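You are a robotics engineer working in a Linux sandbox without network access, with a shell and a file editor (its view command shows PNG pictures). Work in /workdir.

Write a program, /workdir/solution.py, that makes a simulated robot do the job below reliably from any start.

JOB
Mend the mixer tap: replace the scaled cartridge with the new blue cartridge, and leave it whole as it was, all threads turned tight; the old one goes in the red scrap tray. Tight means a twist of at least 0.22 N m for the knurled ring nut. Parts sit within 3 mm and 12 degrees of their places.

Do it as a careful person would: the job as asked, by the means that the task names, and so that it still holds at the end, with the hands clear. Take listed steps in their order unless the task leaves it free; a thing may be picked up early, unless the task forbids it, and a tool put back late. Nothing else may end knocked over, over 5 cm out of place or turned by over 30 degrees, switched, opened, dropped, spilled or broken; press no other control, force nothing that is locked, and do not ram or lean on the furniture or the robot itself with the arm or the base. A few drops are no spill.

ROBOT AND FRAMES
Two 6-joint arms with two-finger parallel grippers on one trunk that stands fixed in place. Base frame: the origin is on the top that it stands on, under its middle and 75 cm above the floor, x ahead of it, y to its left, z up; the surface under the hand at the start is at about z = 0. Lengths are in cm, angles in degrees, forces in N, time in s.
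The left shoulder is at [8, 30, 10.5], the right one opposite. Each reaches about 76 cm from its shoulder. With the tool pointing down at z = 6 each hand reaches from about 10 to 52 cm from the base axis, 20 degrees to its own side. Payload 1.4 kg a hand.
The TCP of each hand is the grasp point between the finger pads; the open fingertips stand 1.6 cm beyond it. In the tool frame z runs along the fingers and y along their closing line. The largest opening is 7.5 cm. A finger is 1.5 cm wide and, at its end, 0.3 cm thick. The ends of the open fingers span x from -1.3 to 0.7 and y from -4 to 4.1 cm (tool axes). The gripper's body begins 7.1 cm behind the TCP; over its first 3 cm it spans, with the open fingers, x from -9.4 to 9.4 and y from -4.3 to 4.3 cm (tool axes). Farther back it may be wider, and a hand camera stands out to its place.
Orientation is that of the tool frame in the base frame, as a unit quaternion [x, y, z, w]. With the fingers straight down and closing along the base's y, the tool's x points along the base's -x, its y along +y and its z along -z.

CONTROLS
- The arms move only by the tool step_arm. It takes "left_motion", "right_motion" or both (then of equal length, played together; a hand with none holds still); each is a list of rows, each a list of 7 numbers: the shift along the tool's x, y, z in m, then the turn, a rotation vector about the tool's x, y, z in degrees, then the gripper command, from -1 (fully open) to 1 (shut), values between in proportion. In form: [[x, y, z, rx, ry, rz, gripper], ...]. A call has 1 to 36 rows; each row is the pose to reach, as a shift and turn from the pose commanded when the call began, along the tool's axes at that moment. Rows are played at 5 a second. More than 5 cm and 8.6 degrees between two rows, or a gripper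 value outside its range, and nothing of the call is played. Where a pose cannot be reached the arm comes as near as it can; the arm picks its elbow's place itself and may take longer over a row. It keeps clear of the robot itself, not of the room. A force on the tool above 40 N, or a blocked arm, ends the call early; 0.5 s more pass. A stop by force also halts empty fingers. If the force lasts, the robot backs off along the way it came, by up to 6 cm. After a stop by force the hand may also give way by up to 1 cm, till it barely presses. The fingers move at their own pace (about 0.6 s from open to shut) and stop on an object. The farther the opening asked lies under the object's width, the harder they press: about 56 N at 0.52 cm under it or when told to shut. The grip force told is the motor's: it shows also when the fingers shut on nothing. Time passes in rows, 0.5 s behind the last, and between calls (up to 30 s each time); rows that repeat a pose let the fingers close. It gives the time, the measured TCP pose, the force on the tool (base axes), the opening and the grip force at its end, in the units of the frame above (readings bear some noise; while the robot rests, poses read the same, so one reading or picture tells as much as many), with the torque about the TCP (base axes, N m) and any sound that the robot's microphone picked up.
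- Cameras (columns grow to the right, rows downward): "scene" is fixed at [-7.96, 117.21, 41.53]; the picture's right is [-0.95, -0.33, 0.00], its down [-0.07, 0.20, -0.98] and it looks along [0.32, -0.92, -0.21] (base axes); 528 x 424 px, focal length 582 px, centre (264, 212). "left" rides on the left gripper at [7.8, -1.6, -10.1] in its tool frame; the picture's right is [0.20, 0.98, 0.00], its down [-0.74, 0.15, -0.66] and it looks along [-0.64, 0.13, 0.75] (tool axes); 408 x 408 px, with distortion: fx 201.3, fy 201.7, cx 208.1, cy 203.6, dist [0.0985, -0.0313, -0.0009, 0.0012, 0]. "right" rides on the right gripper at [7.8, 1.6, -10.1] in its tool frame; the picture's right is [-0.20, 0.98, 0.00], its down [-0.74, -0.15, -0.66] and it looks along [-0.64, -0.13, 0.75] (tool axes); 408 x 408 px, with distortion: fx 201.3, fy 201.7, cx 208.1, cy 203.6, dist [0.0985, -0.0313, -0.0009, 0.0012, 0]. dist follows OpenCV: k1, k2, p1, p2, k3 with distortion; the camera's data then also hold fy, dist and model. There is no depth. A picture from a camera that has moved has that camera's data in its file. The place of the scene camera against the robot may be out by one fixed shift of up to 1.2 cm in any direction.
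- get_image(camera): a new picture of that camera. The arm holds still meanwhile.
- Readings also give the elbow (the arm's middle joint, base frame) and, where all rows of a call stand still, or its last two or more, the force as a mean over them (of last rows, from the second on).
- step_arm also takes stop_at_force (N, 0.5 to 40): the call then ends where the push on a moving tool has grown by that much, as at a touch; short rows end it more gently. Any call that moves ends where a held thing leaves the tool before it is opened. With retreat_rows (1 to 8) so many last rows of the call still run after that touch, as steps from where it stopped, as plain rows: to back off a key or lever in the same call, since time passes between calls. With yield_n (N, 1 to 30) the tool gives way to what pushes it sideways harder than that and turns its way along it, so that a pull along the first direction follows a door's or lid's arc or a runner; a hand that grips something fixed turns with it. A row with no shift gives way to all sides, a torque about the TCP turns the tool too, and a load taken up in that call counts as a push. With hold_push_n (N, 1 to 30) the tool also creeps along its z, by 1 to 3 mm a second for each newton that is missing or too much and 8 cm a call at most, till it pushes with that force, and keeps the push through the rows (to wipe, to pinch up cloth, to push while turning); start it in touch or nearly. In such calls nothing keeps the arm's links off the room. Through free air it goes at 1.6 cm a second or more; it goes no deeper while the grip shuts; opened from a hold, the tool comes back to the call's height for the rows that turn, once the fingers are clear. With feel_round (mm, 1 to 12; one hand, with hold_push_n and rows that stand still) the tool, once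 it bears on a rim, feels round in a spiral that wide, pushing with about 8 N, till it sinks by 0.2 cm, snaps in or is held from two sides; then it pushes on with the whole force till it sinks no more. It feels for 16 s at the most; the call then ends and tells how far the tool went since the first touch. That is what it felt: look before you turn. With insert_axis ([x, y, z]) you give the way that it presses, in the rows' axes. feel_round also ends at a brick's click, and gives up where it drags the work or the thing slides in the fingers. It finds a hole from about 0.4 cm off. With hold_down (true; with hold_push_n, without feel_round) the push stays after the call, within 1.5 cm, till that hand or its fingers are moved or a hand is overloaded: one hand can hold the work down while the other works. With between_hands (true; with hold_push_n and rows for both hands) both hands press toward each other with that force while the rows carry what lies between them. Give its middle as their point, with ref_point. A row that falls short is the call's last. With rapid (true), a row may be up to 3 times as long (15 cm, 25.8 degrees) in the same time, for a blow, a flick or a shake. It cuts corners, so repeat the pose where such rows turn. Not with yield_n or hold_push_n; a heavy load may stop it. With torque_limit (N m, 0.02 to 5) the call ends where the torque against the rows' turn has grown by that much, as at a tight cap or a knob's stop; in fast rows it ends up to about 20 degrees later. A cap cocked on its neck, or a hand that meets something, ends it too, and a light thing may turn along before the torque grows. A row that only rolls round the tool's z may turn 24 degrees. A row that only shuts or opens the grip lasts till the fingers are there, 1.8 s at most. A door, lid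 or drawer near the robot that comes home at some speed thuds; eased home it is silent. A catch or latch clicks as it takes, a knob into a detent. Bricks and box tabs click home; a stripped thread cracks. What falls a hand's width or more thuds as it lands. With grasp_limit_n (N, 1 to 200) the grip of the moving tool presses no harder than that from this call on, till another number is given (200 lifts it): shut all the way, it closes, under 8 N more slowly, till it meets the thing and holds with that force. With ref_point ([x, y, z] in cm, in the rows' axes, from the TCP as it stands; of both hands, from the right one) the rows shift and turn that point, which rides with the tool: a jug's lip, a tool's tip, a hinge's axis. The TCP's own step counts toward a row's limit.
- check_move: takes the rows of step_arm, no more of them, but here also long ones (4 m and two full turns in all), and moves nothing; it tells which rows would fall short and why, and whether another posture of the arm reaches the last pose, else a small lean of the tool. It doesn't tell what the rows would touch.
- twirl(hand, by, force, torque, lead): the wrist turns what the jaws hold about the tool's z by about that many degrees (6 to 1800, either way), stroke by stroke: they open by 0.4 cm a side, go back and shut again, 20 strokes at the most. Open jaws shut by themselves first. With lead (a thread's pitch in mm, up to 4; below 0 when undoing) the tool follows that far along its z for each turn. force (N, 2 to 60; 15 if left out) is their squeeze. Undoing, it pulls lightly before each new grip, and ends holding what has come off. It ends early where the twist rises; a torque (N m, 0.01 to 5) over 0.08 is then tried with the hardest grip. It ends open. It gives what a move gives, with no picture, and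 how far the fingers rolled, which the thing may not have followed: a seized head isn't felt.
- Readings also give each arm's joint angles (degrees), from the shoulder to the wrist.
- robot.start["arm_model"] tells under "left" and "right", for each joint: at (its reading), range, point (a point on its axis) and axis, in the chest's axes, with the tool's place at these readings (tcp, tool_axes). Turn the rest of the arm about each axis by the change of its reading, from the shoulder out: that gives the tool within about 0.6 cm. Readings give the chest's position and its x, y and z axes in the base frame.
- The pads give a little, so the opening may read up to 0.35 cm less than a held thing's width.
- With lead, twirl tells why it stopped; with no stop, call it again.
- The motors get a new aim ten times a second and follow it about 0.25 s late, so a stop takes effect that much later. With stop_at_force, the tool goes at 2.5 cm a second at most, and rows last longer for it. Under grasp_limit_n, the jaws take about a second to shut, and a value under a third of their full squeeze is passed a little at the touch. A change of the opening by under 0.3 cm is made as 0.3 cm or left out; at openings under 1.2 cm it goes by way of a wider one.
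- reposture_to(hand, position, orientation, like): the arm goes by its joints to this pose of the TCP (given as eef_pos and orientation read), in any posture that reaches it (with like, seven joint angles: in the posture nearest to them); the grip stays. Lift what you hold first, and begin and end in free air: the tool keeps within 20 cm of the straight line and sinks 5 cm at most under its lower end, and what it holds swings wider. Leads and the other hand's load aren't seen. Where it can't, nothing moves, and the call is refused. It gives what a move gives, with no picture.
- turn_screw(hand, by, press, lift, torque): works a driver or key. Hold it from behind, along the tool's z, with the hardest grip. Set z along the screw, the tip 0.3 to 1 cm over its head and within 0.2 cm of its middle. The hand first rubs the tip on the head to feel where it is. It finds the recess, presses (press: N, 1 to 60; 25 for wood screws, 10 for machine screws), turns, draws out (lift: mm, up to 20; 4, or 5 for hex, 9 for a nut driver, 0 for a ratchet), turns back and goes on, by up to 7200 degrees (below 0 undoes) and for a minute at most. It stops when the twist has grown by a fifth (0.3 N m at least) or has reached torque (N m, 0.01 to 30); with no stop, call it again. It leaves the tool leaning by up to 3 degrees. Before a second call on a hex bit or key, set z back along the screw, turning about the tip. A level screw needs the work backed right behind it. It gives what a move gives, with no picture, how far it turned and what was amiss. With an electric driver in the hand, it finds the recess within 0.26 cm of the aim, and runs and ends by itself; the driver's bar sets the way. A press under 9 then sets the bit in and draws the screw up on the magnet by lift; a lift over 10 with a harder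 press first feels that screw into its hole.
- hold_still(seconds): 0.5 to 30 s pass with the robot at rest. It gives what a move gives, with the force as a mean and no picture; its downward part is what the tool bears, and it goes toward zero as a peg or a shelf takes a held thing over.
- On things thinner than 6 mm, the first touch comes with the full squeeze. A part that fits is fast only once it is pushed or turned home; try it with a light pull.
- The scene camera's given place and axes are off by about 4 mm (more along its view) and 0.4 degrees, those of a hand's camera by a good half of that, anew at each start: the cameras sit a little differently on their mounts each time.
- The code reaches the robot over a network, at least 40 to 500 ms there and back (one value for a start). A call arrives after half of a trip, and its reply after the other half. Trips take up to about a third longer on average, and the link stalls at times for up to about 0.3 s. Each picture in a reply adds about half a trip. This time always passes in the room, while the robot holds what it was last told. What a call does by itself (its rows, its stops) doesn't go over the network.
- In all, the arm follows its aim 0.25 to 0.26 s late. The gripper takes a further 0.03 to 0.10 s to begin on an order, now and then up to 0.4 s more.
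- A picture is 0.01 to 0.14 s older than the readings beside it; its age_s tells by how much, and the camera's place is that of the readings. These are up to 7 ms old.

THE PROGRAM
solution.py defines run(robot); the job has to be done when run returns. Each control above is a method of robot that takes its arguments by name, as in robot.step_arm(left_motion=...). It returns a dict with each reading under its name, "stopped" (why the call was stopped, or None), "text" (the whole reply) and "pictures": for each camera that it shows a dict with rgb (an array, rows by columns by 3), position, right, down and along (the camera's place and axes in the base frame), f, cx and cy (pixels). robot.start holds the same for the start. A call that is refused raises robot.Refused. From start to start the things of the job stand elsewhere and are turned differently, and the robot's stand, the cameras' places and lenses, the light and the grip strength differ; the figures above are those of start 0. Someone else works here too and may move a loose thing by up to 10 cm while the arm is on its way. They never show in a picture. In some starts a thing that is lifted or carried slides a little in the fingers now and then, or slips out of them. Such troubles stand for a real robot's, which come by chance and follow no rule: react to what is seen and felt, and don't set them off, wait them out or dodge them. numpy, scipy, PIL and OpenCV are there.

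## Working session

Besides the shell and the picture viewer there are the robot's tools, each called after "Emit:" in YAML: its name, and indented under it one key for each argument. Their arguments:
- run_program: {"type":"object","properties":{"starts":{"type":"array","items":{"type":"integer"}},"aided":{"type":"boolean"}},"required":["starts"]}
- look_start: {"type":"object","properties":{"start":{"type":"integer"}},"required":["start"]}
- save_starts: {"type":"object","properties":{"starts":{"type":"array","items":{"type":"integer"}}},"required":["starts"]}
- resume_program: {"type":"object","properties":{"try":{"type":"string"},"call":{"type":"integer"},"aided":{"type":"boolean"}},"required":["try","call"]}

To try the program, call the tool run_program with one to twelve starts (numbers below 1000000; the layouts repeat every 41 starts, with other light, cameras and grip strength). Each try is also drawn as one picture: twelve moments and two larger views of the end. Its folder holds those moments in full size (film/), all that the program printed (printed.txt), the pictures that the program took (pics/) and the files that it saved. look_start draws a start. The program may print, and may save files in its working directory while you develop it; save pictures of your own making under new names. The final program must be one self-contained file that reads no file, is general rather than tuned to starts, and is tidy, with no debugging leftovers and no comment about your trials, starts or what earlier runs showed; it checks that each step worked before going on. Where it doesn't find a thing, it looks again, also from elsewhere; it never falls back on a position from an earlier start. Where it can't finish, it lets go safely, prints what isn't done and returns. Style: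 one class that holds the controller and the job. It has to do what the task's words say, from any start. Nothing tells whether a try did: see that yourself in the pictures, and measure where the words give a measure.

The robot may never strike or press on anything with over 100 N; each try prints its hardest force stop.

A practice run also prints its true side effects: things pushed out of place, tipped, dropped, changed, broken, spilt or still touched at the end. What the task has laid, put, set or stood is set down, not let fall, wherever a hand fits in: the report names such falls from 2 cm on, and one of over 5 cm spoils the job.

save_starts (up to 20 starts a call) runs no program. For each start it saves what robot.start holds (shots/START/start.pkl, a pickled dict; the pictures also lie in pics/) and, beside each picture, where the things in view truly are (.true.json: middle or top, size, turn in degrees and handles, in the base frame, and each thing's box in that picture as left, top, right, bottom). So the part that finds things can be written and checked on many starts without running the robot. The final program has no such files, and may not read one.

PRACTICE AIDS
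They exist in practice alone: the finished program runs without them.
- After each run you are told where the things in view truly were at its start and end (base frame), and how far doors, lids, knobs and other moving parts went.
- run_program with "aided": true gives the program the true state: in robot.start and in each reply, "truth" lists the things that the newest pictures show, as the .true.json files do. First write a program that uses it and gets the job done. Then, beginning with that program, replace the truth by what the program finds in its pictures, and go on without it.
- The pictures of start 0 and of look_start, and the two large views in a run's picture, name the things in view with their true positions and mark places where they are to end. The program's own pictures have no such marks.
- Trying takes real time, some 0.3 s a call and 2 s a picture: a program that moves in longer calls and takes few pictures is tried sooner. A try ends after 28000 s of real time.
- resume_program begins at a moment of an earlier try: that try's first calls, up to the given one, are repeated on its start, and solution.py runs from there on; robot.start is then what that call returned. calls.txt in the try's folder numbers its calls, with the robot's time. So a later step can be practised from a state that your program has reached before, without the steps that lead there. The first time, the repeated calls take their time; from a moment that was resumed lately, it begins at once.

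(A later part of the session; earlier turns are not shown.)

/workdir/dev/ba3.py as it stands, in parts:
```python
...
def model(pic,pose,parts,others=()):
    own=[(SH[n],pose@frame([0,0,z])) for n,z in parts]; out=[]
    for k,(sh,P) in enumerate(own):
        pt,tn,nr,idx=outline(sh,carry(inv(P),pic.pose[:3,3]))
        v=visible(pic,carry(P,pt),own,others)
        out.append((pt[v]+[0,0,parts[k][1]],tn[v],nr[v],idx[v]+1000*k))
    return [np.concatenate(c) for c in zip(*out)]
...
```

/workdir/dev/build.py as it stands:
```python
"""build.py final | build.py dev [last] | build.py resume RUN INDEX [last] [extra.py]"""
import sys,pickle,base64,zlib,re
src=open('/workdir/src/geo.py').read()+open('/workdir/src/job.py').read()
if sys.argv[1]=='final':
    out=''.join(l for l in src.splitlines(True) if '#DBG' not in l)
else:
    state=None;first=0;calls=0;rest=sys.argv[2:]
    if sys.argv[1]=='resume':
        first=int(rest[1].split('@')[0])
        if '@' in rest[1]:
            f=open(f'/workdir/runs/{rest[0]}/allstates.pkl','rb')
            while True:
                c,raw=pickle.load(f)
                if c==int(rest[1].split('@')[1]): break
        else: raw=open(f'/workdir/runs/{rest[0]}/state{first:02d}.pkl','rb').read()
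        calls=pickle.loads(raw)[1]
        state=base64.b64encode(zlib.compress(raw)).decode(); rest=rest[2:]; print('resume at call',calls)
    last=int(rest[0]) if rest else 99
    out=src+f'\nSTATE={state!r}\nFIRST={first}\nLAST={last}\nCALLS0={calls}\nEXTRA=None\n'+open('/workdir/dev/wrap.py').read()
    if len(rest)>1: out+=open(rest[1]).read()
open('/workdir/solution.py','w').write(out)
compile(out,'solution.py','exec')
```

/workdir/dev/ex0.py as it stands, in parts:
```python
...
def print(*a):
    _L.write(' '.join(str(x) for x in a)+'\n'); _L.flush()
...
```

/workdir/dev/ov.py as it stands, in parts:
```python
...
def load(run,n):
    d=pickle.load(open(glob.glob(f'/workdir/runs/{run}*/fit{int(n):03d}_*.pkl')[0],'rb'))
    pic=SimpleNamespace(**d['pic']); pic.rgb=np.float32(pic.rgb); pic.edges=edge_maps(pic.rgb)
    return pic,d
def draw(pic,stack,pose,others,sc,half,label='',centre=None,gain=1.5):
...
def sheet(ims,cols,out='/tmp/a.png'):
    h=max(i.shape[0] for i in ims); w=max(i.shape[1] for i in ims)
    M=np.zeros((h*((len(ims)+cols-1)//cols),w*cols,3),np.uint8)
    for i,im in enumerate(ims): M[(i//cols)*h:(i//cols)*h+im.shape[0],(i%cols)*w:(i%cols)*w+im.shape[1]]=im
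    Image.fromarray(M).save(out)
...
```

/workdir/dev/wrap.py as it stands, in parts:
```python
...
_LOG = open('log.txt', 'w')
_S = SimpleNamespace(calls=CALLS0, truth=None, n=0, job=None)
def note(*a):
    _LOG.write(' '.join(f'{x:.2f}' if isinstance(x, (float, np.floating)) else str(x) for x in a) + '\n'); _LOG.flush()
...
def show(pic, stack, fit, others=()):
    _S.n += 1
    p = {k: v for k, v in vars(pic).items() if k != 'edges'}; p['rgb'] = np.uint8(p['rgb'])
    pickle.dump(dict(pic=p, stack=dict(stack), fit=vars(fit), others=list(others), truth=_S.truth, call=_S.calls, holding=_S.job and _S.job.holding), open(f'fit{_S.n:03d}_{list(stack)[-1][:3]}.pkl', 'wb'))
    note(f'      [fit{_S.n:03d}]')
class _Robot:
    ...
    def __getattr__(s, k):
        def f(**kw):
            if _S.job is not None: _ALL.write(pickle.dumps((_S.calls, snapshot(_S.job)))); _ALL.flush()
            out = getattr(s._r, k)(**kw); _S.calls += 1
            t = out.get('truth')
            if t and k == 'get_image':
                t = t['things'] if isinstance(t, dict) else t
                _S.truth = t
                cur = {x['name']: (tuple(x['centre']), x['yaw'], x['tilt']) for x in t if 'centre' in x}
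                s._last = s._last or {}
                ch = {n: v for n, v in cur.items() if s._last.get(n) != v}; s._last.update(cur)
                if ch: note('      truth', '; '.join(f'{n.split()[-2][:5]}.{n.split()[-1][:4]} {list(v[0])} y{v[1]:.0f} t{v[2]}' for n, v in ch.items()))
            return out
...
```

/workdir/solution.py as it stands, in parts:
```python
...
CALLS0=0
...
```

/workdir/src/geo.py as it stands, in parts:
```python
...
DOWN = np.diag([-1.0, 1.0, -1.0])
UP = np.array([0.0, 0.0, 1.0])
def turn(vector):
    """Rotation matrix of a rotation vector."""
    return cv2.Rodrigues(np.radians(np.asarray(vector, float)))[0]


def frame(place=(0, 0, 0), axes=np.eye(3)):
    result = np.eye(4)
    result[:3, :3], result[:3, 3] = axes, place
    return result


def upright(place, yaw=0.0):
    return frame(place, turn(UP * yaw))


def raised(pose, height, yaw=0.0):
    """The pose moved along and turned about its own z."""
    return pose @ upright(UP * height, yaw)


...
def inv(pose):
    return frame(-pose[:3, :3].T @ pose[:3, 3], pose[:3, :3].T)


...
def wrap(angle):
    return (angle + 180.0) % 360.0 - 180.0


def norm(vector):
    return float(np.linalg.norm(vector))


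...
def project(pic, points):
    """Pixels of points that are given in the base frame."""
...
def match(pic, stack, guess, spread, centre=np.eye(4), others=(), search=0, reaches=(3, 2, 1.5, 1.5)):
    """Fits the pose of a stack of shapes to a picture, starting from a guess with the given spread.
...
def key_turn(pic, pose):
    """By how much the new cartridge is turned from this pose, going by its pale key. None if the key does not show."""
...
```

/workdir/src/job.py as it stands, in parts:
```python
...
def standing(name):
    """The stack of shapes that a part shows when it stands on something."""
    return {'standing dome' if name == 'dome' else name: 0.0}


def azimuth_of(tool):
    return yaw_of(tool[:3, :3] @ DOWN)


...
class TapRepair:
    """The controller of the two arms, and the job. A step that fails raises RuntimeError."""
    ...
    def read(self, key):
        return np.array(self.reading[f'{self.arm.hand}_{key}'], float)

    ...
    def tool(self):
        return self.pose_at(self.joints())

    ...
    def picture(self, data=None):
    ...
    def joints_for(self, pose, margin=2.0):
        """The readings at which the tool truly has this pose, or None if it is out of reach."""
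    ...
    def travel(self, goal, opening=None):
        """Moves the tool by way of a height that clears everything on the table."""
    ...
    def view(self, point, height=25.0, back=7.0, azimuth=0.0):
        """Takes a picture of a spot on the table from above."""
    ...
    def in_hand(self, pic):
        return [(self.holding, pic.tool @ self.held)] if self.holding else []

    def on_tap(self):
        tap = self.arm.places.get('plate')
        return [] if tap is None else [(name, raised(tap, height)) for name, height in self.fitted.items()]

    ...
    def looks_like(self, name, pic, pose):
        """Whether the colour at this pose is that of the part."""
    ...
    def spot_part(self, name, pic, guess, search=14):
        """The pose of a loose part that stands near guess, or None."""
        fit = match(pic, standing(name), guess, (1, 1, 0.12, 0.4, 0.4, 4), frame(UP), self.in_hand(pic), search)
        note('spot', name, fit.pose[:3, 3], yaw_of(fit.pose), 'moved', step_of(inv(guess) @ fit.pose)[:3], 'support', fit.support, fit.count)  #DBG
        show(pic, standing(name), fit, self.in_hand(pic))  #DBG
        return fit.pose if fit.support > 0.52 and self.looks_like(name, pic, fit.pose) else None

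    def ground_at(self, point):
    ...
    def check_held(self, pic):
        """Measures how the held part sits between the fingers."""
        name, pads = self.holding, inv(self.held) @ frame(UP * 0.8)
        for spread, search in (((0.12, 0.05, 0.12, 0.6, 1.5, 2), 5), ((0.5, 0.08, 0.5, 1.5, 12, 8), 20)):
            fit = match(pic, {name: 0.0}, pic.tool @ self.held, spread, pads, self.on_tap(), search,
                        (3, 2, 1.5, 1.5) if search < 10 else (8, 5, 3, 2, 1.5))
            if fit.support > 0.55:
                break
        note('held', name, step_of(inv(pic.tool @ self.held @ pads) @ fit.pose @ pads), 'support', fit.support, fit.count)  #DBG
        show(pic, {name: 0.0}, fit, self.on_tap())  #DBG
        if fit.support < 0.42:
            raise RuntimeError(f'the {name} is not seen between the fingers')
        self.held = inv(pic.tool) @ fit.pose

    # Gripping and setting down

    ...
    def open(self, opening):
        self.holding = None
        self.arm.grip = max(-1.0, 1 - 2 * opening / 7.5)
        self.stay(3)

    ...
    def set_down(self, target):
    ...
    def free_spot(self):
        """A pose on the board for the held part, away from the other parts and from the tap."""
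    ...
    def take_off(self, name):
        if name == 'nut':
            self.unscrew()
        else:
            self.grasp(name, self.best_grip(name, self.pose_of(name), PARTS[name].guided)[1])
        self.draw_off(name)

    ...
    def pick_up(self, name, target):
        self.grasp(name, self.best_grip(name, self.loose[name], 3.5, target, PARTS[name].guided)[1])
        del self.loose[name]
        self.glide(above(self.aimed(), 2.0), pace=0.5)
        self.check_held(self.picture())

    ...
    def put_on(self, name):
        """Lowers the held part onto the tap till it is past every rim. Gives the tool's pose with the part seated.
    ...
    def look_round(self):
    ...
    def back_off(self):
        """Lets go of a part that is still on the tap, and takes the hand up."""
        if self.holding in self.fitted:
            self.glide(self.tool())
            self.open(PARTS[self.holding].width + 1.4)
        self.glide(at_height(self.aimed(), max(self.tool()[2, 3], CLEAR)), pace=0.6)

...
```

```bash
cd /workdir && python3 - <<'EOF'
j=open('src/job.py').read()
j=j.replace('''        show(pic, standing(name), fit, self.in_hand(pic))  #DBG
        return fit.pose if fit.support > 0.52 and self.looks_like(name, pic, fit.pose) else None
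''','''        show(pic, standing(name), fit, self.in_hand(pic))  #DBG
        return by_key(name, pic, fit.pose) if fit.support > 0.52 and self.looks_like(name, pic, fit.pose) else None
''')
j=j.replace('''        for spread, search in (((0.12, 0.05, 0.12, 0.6, 1.5, 2), 5), ((0.5, 0.08, 0.5, 1.5, 12, 8), 20)):
            fit = match(pic, {name: 0.0}, pic.tool @ self.held, spread, pads, self.on_tap(), search,
                        (3, 2, 1.5, 1.5) if search < 10 else (8, 5, 3, 2, 1.5))
            if fit.support > 0.55:
                break
''','''        fit = match(pic, {name: 0.0}, pic.tool @ self.held, (0.12, 0.05, 0.12, 0.6, 1.5, 2), pads, self.on_tap(), 5)
        if fit.support < 0.7:
            slid = [match(pic, {name: 0.0}, pic.tool @ frame(UP * slide, turn([0, tip, 0])) @ self.held, (0.4, 0.08, 0.4, 1.5, 8, 8),
                          pads, self.on_tap(), 10, (5, 3, 2, 1.5)) for slide in (0, 0.5, 1.0, 1.5) for tip in (-12, 0, 12)]
            fit = max([fit] + slid, key=lambda each: each.support + 0.1 * (each is fit))
''')
j=j.replace('''        self.held = inv(pic.tool) @ fit.pose

    # Gripping''','''        self.held = inv(pic.tool) @ by_key(name, pic, fit.pose)

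    # Gripping''')
j=j.replace('''def azimuth_of(tool):''','''def by_key(name, pic, pose):
    """The pose of a part; that of the new cartridge is turned to where the picture shows its key."""
    yaw = key_turn(pic, pose) if name == 'new cartridge' else None
    return raised(pose, 0, yaw) if yaw and abs(yaw) > 4 else pose


def azimuth_of(tool):''')
open('src/job.py','w').write(j)
w=open('dev/wrap.py').read()
w=w.replace('''            out = getattr(s._r, k)(**kw); _S.calls += 1
''','''            if _S.drop is not None and k == 'step_arm' and _S.job.holding and _S.job.holding not in _S.job.fitted:
                key = _S.job.arm.hand + '_motion'; rows = kw[key]
                if _S.drop < len(rows):
                    cut = _S.drop; _S.drop = None
                    rows = rows[:cut] + [r[:6] + [-0.6] for r in (rows[cut:] + rows[-1:] * 2)[:2]]
                    s._r.step_arm(**{key: rows})
                    out = s._r.step_arm(**{key: [[0, 0, 0, 0, 0, 0, 1]] * 5}); _S.calls += 2
                    out['stopped'] = 'DROPPED'; note('DROP', _S.job.holding, out[_S.job.arm.hand + '_eef_pos'])
                    return out
                _S.drop -= len(rows)
            out = getattr(s._r, k)(**kw); _S.calls += 1
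''')
w=w.replace("_S = SimpleNamespace(calls=CALLS0, truth=None, n=0, job=None)","_S = SimpleNamespace(calls=CALLS0, truth=None, n=0, job=None, drop=None)")
open('dev/wrap.py','w').write(w)
EOF
cat > dev/x2.py <<'EOF'

def dump(job, pic, tag):
    _S.n += 1
    p = {k: v for k, v in vars(pic).items() if k != 'edges'}; p['rgb'] = np.uint8(p['rgb'])
    pickle.dump(dict(pic=p, truth=_S.truth, places=job.arm.places, table=job.arm.table, fitted=dict(job.fitted), loose=dict(job.loose), stack={}, others=[], fit=None), open(f'fit{_S.n:03d}_{tag}.pkl', 'wb'))
def EXTRA(job):
    self = job
    rng = np.random.default_rng(int(abs(job.reading['left_eef_pos'][2]) * 1000 + abs(job.reading['right_eef_pos'][0]) * 77700))
    job.look_round()
    for name in ('lever', 'collar', 'dome', 'nut', 'old cartridge', 'new cartridge'):
        note('=====', name)
        try:
            if name in job.fitted: job.take_off(name)
            else: job.pick_up(name, None)
            _S.drop = int(rng.integers(0, 28))
            if name == 'new cartridge': job.put_on(name)
            else: job.set_down(job.free_spot())
        except RuntimeError as e:
            note('TROUBLE', e)
        _S.drop = None
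        job.back_off()
        job.loose.pop(name, None)
    note('===== survey')
    truth = {}
    for radius, bearings in ((18, (-70, -35, 0, 35, 70, 105)), (33, (70, 35, 0, -30, -55))):
        for b in bearings:
            job.travel(upright(job.arm.base + UP * 25, b) @ frame([radius, 0, 0], DOWN), opening=7.5)
            pic = job.picture(); dump(job, pic, 'sur')
            truth.update({t['name']: t for t in _S.truth})
    for t in truth.values():
        if 'centre' not in t or not any(k in t['name'] for k in ('lever', 'collar', 'dome', 'nut', 'cartridge')): continue
        p = np.array(t['centre'], float)
        if not 14 < norm((p - job.arm.base)[:2]) < 50 or p[2] < -1 or p[0] > 46: continue
        try:
            dump(job, job.view(p, 18.0, 2.0), 'clo')
        except RuntimeError as e: note('TROUBLE', e)
    print('; '.join(f"{t['name'].split()[-2][:4]} {t['centre']} t{t['tilt']}" for t in truth.values() if any(k in t['name'] for k in ('lever', 'collar', 'dome', 'nut', 'cartridge'))))
EOF
python3 dev/build.py dev 99 dev/x2.py
```

```text
(no output)
```

Emit:
run_program:
  starts: [41,43,45,47]
  aided: true

```text
start 41: the program ran to its end; ended at 481 s after 290 calls; force stops 0; side effects: mx worn was dropped, not set down; picture: runs/019_start41/film.png
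truly, at the start (base frame, cm): mixer tap middle [30.4, 15.0, 4.9], turned -64.0 degrees; blue cartridge middle [36.5, 39.3, 4.5], turned -102.0 degrees; red collar ring middle [32.0, 15.8, 11.2], turned -64.0 degrees; dome cover middle [32.0, 15.8, 9.6], turned -64.0 degrees; mixer lever middle [29.5, 14.6, 13.2], turned -64.0 degrees; red scrap tray top [30.2, -8.5, 0.4], turned -78.0 degrees; mixer tap leaflet middle [56.8, 15.6, 13.3], turned -91.0 degrees; spare parts board middle [31.1, 46.5, 0.6], turned -102.0 degrees; red scrap tray middle [30.2, -8.5, 1.1], turned -78.0 degrees
truly, at the end (base frame, cm): mixer tap middle [30.4, 15.0, 4.9], turned -64.0 degrees; red collar ring middle [34.6, 37.5, 1.6], turned 20.0 degrees; knurled ring nut middle [25.6, 50.7, 1.8], turned 59.0 degrees; dome cover middle [25.3, 43.2, 2.2], turned -121.0 degrees; mixer lever middle [14.1, 25.8, 1.2], turned 76.0 degrees; scaled cartridge middle [20.9, 22.2, 1.6], turned -100.0 degrees; red scrap tray top [30.2, -8.5, 0.4], turned -78.0 degrees; spare parts board middle [31.1, 46.5, 0.6], turned -102.0 degrees; red scrap tray middle [30.2, -8.5, 1.1], turned -78.0 degrees
blue [33.3, 19.6, 4.6] t0; coll [34.6, 37.5, 1.6] t0; dome [25.3, 43.2, 2.2] t180; mixe [14.1, 25.8, 1.2] t0; scal [20.9, 22.2, 1.6] t87; ring [25.6, 50.7, 1.8] t180

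start 43: the program ran to its end; ended at 526 s after 288 calls; force stops 0; side effects: mx worn was dropped, not set down; picture: runs/019_start43/film.png
truly, at the start (base frame, cm): mixer tap middle [29.8, 12.5, 4.9], turned -119.0 degrees; blue cartridge middle [39.8, 33.9, 4.5], turned -95.0 degrees; dome cover middle [31.3, 11.7, 9.6], turned -119.0 degrees; mixer lever middle [28.9, 13.0, 13.2], turned -119.0 degrees; red scrap tray top [30.5, -10.2, 0.4], turned -92.0 degrees; spare parts board middle [33.5, 40.4, 0.6], turned -95.0 degrees; red scrap tray middle [30.5, -10.2, 1.1], turned -92.0 degrees; mixer tap leaflet middle [55.1, 4.5, 13.3], turned -93.0 degrees
truly, at the end (base frame, cm): mixer tap middle [29.8, 12.5, 4.9], turned -119.0 degrees; blue cartridge middle [42.7, 24.4, 1.4], turned -106.0 degrees; red collar ring middle [38.3, 48.4, 1.6], turned -13.0 degrees; knurled ring nut middle [32.9, 33.3, 1.8], turned 106.0 degrees; dome cover middle [30.8, 43.0, 2.2], turned -64.0 degrees; mixer lever middle [23.1, 47.1, 2.3], turned -46.0 degrees; scaled cartridge middle [43.1, 13.8, 1.3], turned 148.0 degrees; red scrap tray top [30.5, -10.2, 0.4], turned -92.0 degrees; spare parts board middle [33.5, 40.4, 0.6], turned -95.0 degrees; red scrap tray middle [30.5, -10.2, 1.1], turned -92.0 degrees; mixer tap leaflet middle [55.1, 4.4, 13.3], turned -93.0 degrees
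blue [42.7, 24.4, 1.4] t90; coll [38.3, 48.4, 1.6] t0; dome [30.8, 43.0, 2.2] t0; mixe [23.1, 47.1, 2.3] t0; scal [43.1, 13.8, 1.3] t90; ring [32.9, 33.3, 1.8] t180

start 45: the program ran to its end; ended at 489 s after 306 calls; force stops 0; side effects: none; picture: runs/019_start45/film.png
truly, at the start (base frame, cm): mixer tap middle [23.9, 8.8, 4.9], turned -73.0 degrees; blue cartridge middle [35.6, 27.9, 4.5], turned -101.0 degrees; dome cover middle [25.5, 9.3, 9.6], turned -73.0 degrees; mixer lever middle [22.8, 8.5, 13.2], turned -73.0 degrees; red scrap tray top [28.5, -15.2, 0.4], turned -127.0 degrees; spare parts board middle [30.0, 35.1, 0.6], turned -101.0 degrees; red scrap tray middle [28.5, -15.2, 1.1], turned -127.0 degrees; mixer tap leaflet middle [56.8, 2.4, 13.3], turned -92.0 degrees
truly, at the end (base frame, cm): mixer tap middle [23.9, 8.8, 4.9], turned -73.0 degrees; red collar ring middle [30.3, 27.3, 1.6], turned -33.0 degrees; knurled ring nut middle [27.5, 43.8, 1.8], turned -18.0 degrees; dome cover middle [26.6, 34.7, 2.2], turned -16.0 degrees; mixer lever middle [20.8, 42.9, 2.3], turned -45.0 degrees; scaled cartridge middle [23.3, 44.0, 7.0], turned 13.0 degrees; red scrap tray top [28.5, -15.2, 0.4], turned -127.0 degrees; spare parts board middle [30.0, 35.1, 0.6], turned -101.0 degrees; red scrap tray middle [28.5, -15.2, 1.1], turned -127.0 degrees
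blue [37.3, 17.7, 1.4] t90; coll [30.3, 27.3, 1.6] t0; dome [26.6, 34.7, 2.2] t0; mixe [20.8, 42.9, 2.3] t0; ring [27.5, 43.8, 1.8] t180; scal [23.3, 44.0, 7.0] t0

start 47: the program ran to its end; ended at 503 s after 301 calls; force stops 0; side effects: mx worn was dropped, not set down; picture: runs/019_start47/film.png
truly, at the start (base frame, cm): mixer tap middle [34.0, 14.8, 4.9], turned -112.0 degrees; blue cartridge middle [39.3, 38.1, 4.5], turned -86.0 degrees; dome cover middle [35.6, 14.2, 9.6], turned -112.0 degrees; mixer lever middle [33.0, 15.2, 13.2], turned -112.0 degrees; red scrap tray top [29.5, -9.4, 0.4], turned -87.0 degrees; spare parts board middle [32.1, 43.6, 0.6], turned -86.0 degrees; mixer tap leaflet middle [57.3, 12.8, 13.3], turned -90.0 degrees; red scrap tray middle [29.5, -9.4, 1.1], turned -87.0 degrees
truly, at the end (base frame, cm): mixer tap middle [34.0, 14.8, 4.9], turned -112.0 degrees; blue cartridge middle [39.6, 37.6, 4.5], turned -85.0 degrees; red collar ring middle [23.1, 50.3, 1.6], turned -61.0 degrees; knurled ring nut middle [36.9, 21.9, 1.9], turned -32.0 degrees; dome cover middle [33.0, 44.8, 2.2], turned -59.0 degrees; mixer lever middle [14.6, 42.7, 1.2], turned -47.0 degrees; scaled cartridge middle [46.5, 20.4, 1.3], turned -173.0 degrees; red scrap tray top [29.5, -9.4, 0.4], turned -87.0 degrees; spare parts board middle [32.1, 43.6, 0.6], turned -86.0 degrees; red scrap tray middle [29.5, -9.4, 1.1], turned -87.0 degrees
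blue [39.6, 37.6, 4.5] t0; ring [36.9, 21.9, 1.9] t0; dome [33.0, 44.8, 2.2] t0; mixe [14.6, 42.7, 1.2] t180; scal [46.5, 20.4, 1.3] t90; coll [23.1, 50.3, 1.6] t0
```

```bash
cd /workdir && cat > dev/sv.py <<'EOF'
"""sv.py RUN tag cols scale: raw pictures"""
import sys,glob
sys.path.insert(0,'/workdir/dev')
from ov import *
run,tag,cols,sc=sys.argv[1],sys.argv[2],int(sys.argv[3]),float(sys.argv[4]); ims=[]
for f in sorted(glob.glob(f'/workdir/runs/{run}*/fit*_{tag}.pkl')):
    n=int(f.split('fit')[-1][:3]); pic,d=load(run,n)
    ims.append(draw(pic,{},None,[],sc,0,str(n),gain=1.2))
sheet(ims,cols)
EOF
python3 dev/sv.py 019_start41 sur 4 1
```

```text
(no output)
```

View /tmp/a.png

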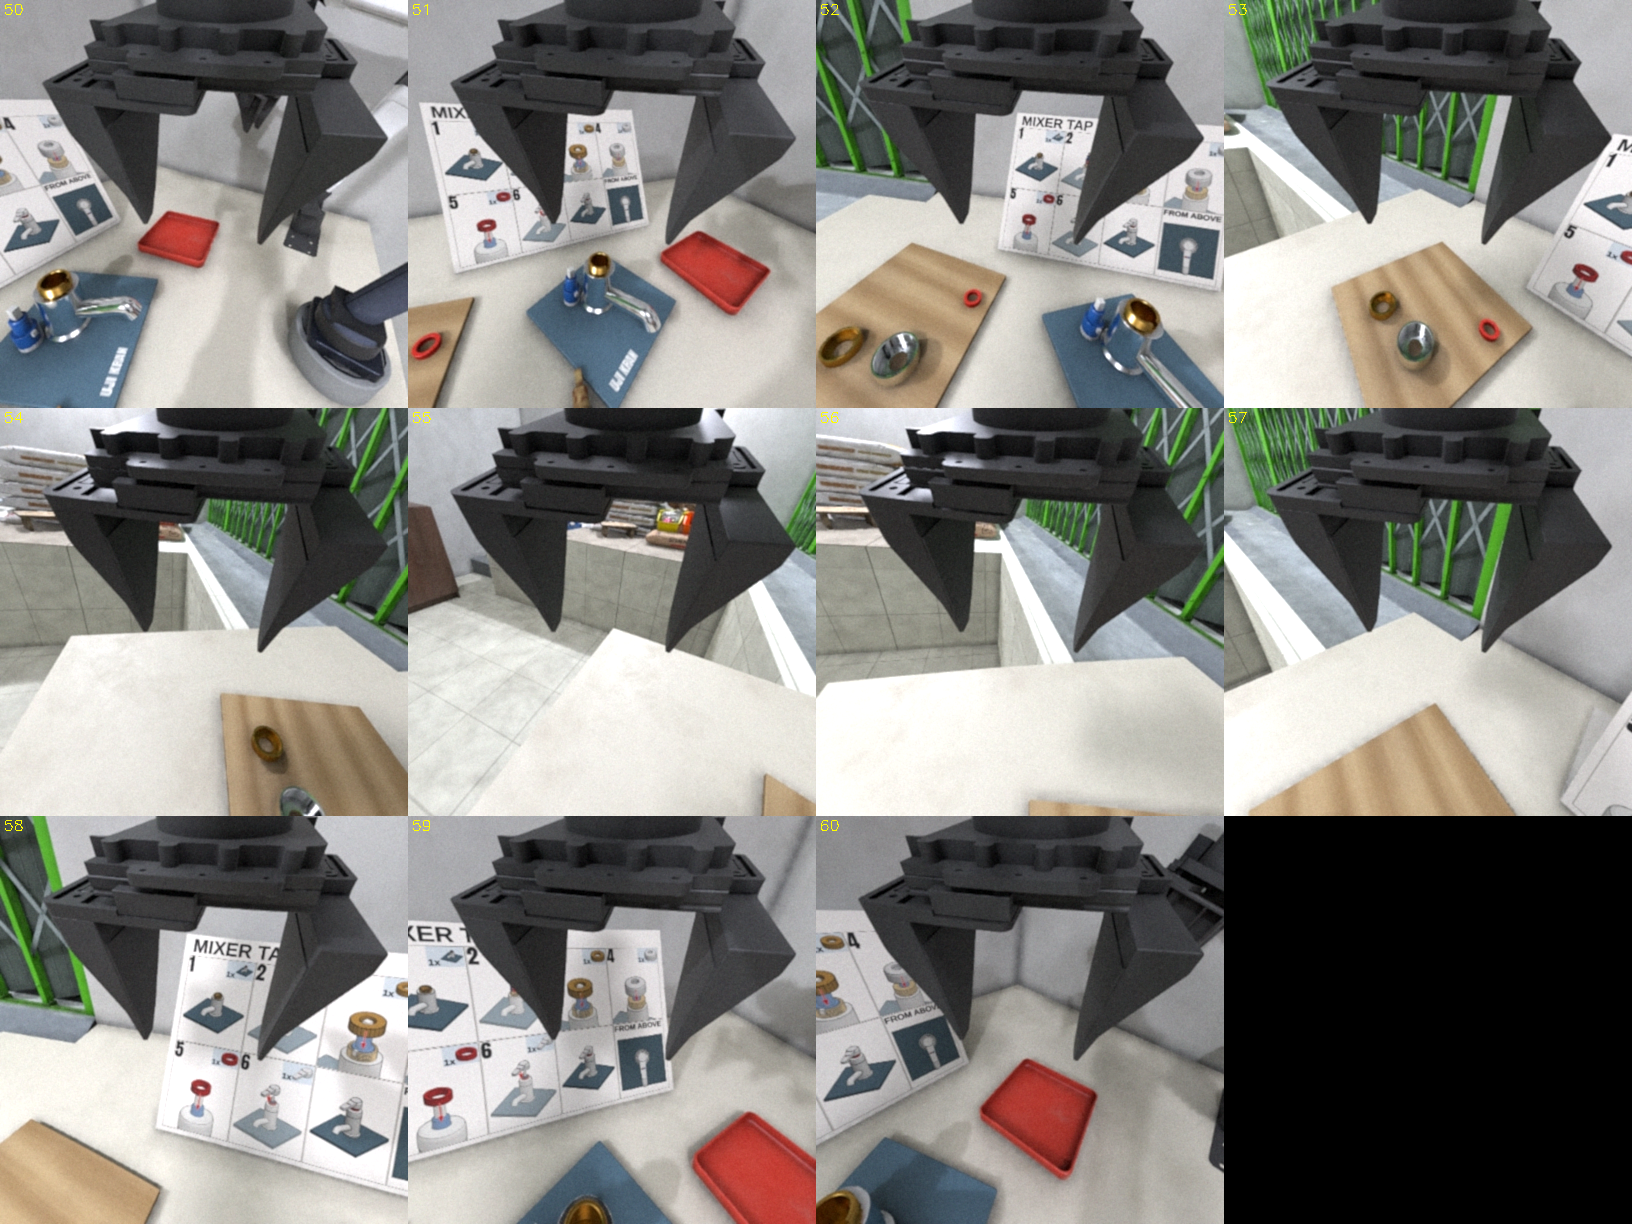

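```bash
cd /workdir && cat > dev/sv2.py <<'EOF'
"""sv2.py RUNglob: crops of close looks"""
import sys,glob
sys.path.insert(0,'/workdir/dev')
from ov import *
ims=[]
for f in sorted(glob.glob(f'/workdir/runs/{sys.argv[1]}*/fit*_clo.pkl')):
    run=f.split('/')[-2]; n=int(f.split('fit')[-1][:3]); pic,d=load(run,n)
    T=[t for t in d['truth'] if any(k in t['name'] for k in ('lever', 'collar', 'dome', 'nut', 'cartridge'))]
    aim=pic.tool[:3,3]
    t=min(T,key=lambda t:norm(np.array(t['centre'][:2])-aim[:2]))
    if 'collar' in t['name'] : continue
    c=project(pic,np.array([t['centre']])+UP*d['table'])[0]
    ims.append(draw(pic,{},None,[],2.5,55,f"{run[-2:]}/{n} {t['name'][:8]} t{t['tilt']}",c,gain=1.2))
sheet(ims,6)
EOF
python3 dev/sv2.py 019; python3 - <<'EOF'
import pickle,glob
d=pickle.load(open(sorted(glob.glob('/workdir/runs/019_start47/fit*_clo.pkl'))[2],'rb'))
for t in d['truth']: print(t)
EOF
grep -h "DROP \|TROUBLE" runs/019*/log.txt | cut -c1-100
```

```text
{'name': 'mixer tap', 'centre': [34.0, 14.8, 4.9], 'size': [17.0, 17.4, 9.7], 'yaw': -112.0, 'tilt': 0, 'foot_top_z': [0.0, 9.7]}
{'name': 'blue cartridge', 'centre': [39.6, 37.6, 4.5], 'size': [2.5, 2.8, 6.8], 'yaw': -85.0, 'tilt': 0, 'foot_top_z': [1.1, 8.0]}
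{'name': 'red collar ring', 'centre': [23.1, 50.3, 1.6], 'size': [2.6, 2.7, 0.9], 'yaw': -61.0, 'tilt': 0, 'foot_top_z': [1.1, 2.0]}
{'name': 'dome cover', 'centre': [33.0, 44.8, 2.2], 'size': [4.6, 4.6, 2.2], 'yaw': -59.0, 'tilt': 0, 'foot_top_z': [1.1, 3.4]}
{'name': 'mixer lever', 'centre': [14.6, 42.7, 1.2], 'size': [3.8, 9.4, 2.4], 'yaw': -47.0, 'tilt': 180, 'foot_top_z': [0.0, 2.5]}
{'name': 'red scrap tray', 'top': [29.5, -9.4, 0.4], 'size': [14.2, 14.2], 'yaw': -87.0}
{'name': 'spare parts board', 'centre': [32.1, 43.6, 0.6], 'size': [22.0, 24.0, 1.1], 'yaw': -86.0, 'tilt': 0, 'foot_top_z': [0.0, 1.1]}
{'name': 'red scrap tray', 'centre': [29.5, -9.4, 1.1], 'size': [15.0, 15.0, 2.2], 'yaw': -87.0, 'tilt': 0, 'foot_top_z': [0.0, 2.2]}
{'name': 'mixer tap leaflet', 'centre': [57.3, 12.8, 13.3], 'size': [42.0, 19.3, 26.5], 'yaw': -90.0, 'tilt': 0, 'foot_top_z': [0.0, 26.5]}
DROP lever [34.47, 22.98, 17.9]
TROUBLE the lever slipped out of the fingers
DROP collar [31.18, 41.83, 19.26]
TROUBLE the collar slipped out of the fingers
DROP dome [27.03, 48.38, 19.39]
TROUBLE the dome slipped out of the fingers
DROP nut [22.29, 54.05, 16.11]
TROUBLE the nut slipped out of the fingers
DROP old cartridge [32.18, 14.68, 17.54]
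TROUBLE the old cartridge slipped out of the fingers
DROP new cartridge [31.77, 15.13, 17.55]
TROUBLE the new cartridge slipped out of the fingers
DROP lever [25.53, 48.11, 15.05]
TROUBLE the lever slipped out of the fingers
DROP collar [31.56, 11.92, 17.69]
TROUBLE the collar slipped out of the fingers
DROP dome [27.35, 46.19, 18.22]
TROUBLE the dome slipped out of the fingers
DROP nut [30.63, 39.25, 19.74]
TROUBLE the nut slipped out of the fingers
DROP old cartridge [34.84, 26.41, 18.79]
TROUBLE the old cartridge slipped out of the fingers
DROP new cartridge [36.32, 19.22, 17.67]
TROUBLE the new cartridge slipped out of the fingers
DROP lever [22.92, 45.07, 15.9]
TROUBLE the lever slipped out of the fingers
DROP collar [28.87, 30.74, 19.5]
TROUBLE the collar slipped out of the fingers
DROP dome [26.53, 37.52, 18.98]
TROUBLE the dome slipped out of the fingers
DROP nut [24.4, 42.55, 18.08]
TROUBLE the nut slipped out of the fingers
DROP old cartridge [23.22, 45.01, 15.97]
TROUBLE the old cartridge slipped out of the fingers
DROP new cartridge [24.94, 8.25, 17.17]
TROUBLE the new cartridge slipped out of the fingers
DROP lever [22.42, 50.94, 15.64]
TROUBLE the lever slipped out of the fingers
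DROP collar [22.57, 50.93, 12.85]
TROUBLE the collar slipped out of the fingers
DROP dome [28.92, 42.52, 19.27]
TROUBLE the dome slipped out of the fingers
DROP nut [35.91, 26.4, 18.09]
TROUBLE the nut slipped out of the fingers
DROP old cartridge [36.56, 30.13, 18.64]
TROUBLE the old cartridge slipped out of the fingers
DROP new cartridge [40.0, 38.23, 10.23]
TROUBLE the new cartridge slipped out of the fingers
```

View /tmp/a.png

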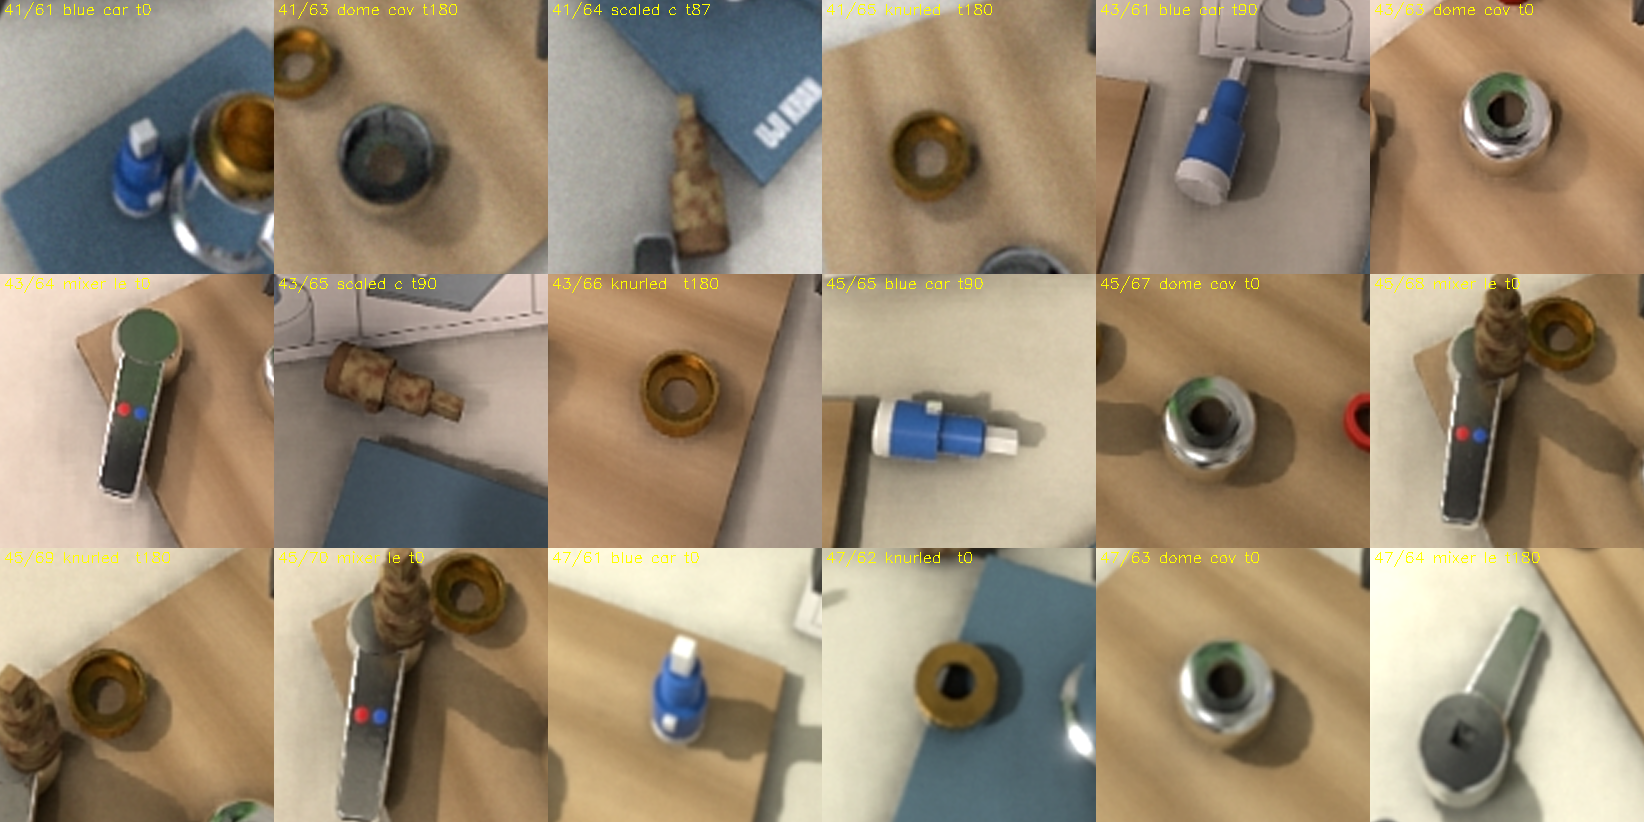

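```bash
cd /workdir && cat > dev/env.py <<'EOF'
import sys,glob,pickle
sys.path.insert(0,'/workdir/dev')
from ov import *
import ov
src=open('/workdir/src/geo.py').read()+open('/workdir/src/job.py').read()
G={}
exec(compile(src,'all','exec'),G)
G.update(note=lambda *a:None,show=lambda *a:None,trace=lambda *a:None)
globals().update({k:v for k,v in G.items() if not k.startswith('__')})
np.set_printoptions(suppress=True,precision=2,linewidth=220)
def job_of(run,index=None):
    f=open(glob.glob(f'/workdir/runs/{run}*/allstates.pkl')[0],'rb'); last=None
    while True:
        try: c,raw=pickle.load(f)
        except EOFError: break
        last=raw
        if index is not None and c>=index: break
    st,_,reading=pickle.loads(last)
    job=TapRepair.__new__(TapRepair); vars(job).update(st); job.reading=reading
    return job
EOF
cat > /tmp/r.py <<'EOF'
import sys; sys.path.insert(0,'/workdir/dev')
from env import *
job=job_of('019_start41'); a=job.arm
print(a.model.range, a.base)
for z in (2,6,12,18,21):
  for az in (0,90):
    print('z',z,'az',az,end=': ')
    for r in (4,6,8,10,12,14,16,20,30,40,45,50,55,60):
        ok=[l for l in range(-45,50,5) if job.joints_for(upright(a.base+[r,0,z],az)@frame(axes=turn([0,-l,0])@DOWN)) is not None]
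        print(r,f'[{min(ok)},{max(ok)}]' if ok else '-',end=' ')
    print()
EOF
python3 /tmp/r.py
cat > /tmp/b.py <<'EOF'
import sys; sys.path.insert(0,'/workdir/dev')
from env import *
ims=[]
for run in ('019_start43','019_start47'):
  for f in sorted(glob.glob(f'/workdir/runs/{run}/fit*_sur.pkl'))[:4]:
    n=int(f.split('fit')[-1][:3]); pic,d=load(run,n)
    tone=np.uint8(np.clip(np.sqrt(cv2.GaussianBlur(pic.rgb,(0,0),1)+8)*15,0,255))
    diff=np.linalg.norm(np.float32(tone)-cv2.medianBlur(tone,45),axis=2)
    ims.append(np.ascontiguousarray(np.uint8(pic.rgb)[::-1,::-1][170:]))
    ims.append(np.ascontiguousarray(cv2.applyColorMap(np.uint8(np.clip(diff*2.5,0,255)),cv2.COLORMAP_JET)[::-1,::-1,::-1][170:]))
sheet(ims,4)
EOF
python3 /tmp/b.py
```

```text
[[-148.  173.]
 [ -88.  118.]
 [   2.  175.]
 [ -88.   88.]
 [   2.  178.]
 [-118.  118.]] [ 6.02 30.02  0.  ]
z 2 az 0: 4 [-45,25] 6 [-45,30] 8 [-45,35] 10 [-45,35] 12 [-45,40] 14 [-45,45] 16 [-45,45] 20 [-45,45] 30 [-30,45] 40 [-10,45] 45 [0,45] 50 [10,45] 55 [20,45] 60 [35,45] 
z 2 az 90: 4 [-45,20] 6 [-45,20] 8 [-45,25] 10 [-45,30] 12 [-45,30] 14 [-45,35] 16 [-45,35] 20 [-45,40] 30 [-45,45] 40 [-45,45] 45 [-45,45] 50 [-20,30] 55 - 60 - 
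z 6 az 0: 4 [-45,30] 6 [-45,35] 8 [-45,40] 10 [-45,40] 12 [-45,45] 14 [-45,45] 16 [-45,45] 20 [-35,45] 30 [-20,45] 40 [-5,45] 45 [5,45] 50 [15,45] 55 [25,45] 60 [35,45] 
z 6 az 90: 4 [-45,10] 6 [-45,20] 8 [-45,25] 10 [-45,30] 12 [-45,30] 14 [-45,35] 16 [-45,35] 20 [-45,40] 30 [-45,45] 40 [-45,45] 45 [-45,45] 50 - 55 - 60 - 
z 12 az 0: 4 [10,40] 6 [-10,45] 8 [-20,45] 10 [-20,45] 12 [-20,45] 14 [-20,45] 16 [-20,45] 20 [-20,45] 30 [-10,45] 40 [5,45] 45 [10,45] 50 [20,45] 55 [30,45] 60 [40,45] 
z 12 az 90: 4 - 6 - 8 [-5,0] 10 [-30,15] 12 [-40,20] 14 [-45,25] 16 [-45,35] 20 [-45,40] 30 [-45,45] 40 [-40,35] 45 - 50 - 55 - 60 - 
z 18 az 0: 4 [45,45] 6 [30,45] 8 [20,45] 10 [15,45] 12 [10,45] 14 [5,45] 16 [5,45] 20 [0,45] 30 [5,45] 40 [15,45] 45 [20,45] 50 [30,45] 55 [40,45] 60 - 
z 18 az 90: 4 - 6 - 8 - 10 - 12 - 14 - 16 - 20 - 30 [-15,10] 40 - 45 - 50 - 55 - 60 - 
z 21 az 0: 4 - 6 [40,45] 8 [30,45] 10 [25,45] 12 [20,45] 14 [15,45] 16 [15,45] 20 [10,45] 30 [10,45] 40 [20,45] 45 [25,45] 50 [35,45] 55 [45,45] 60 - 
z 21 az 90: 4 - 6 - 8 - 10 - 12 - 14 - 16 - 20 - 30 - 40 - 45 - 50 - 55 - 60 - 
```

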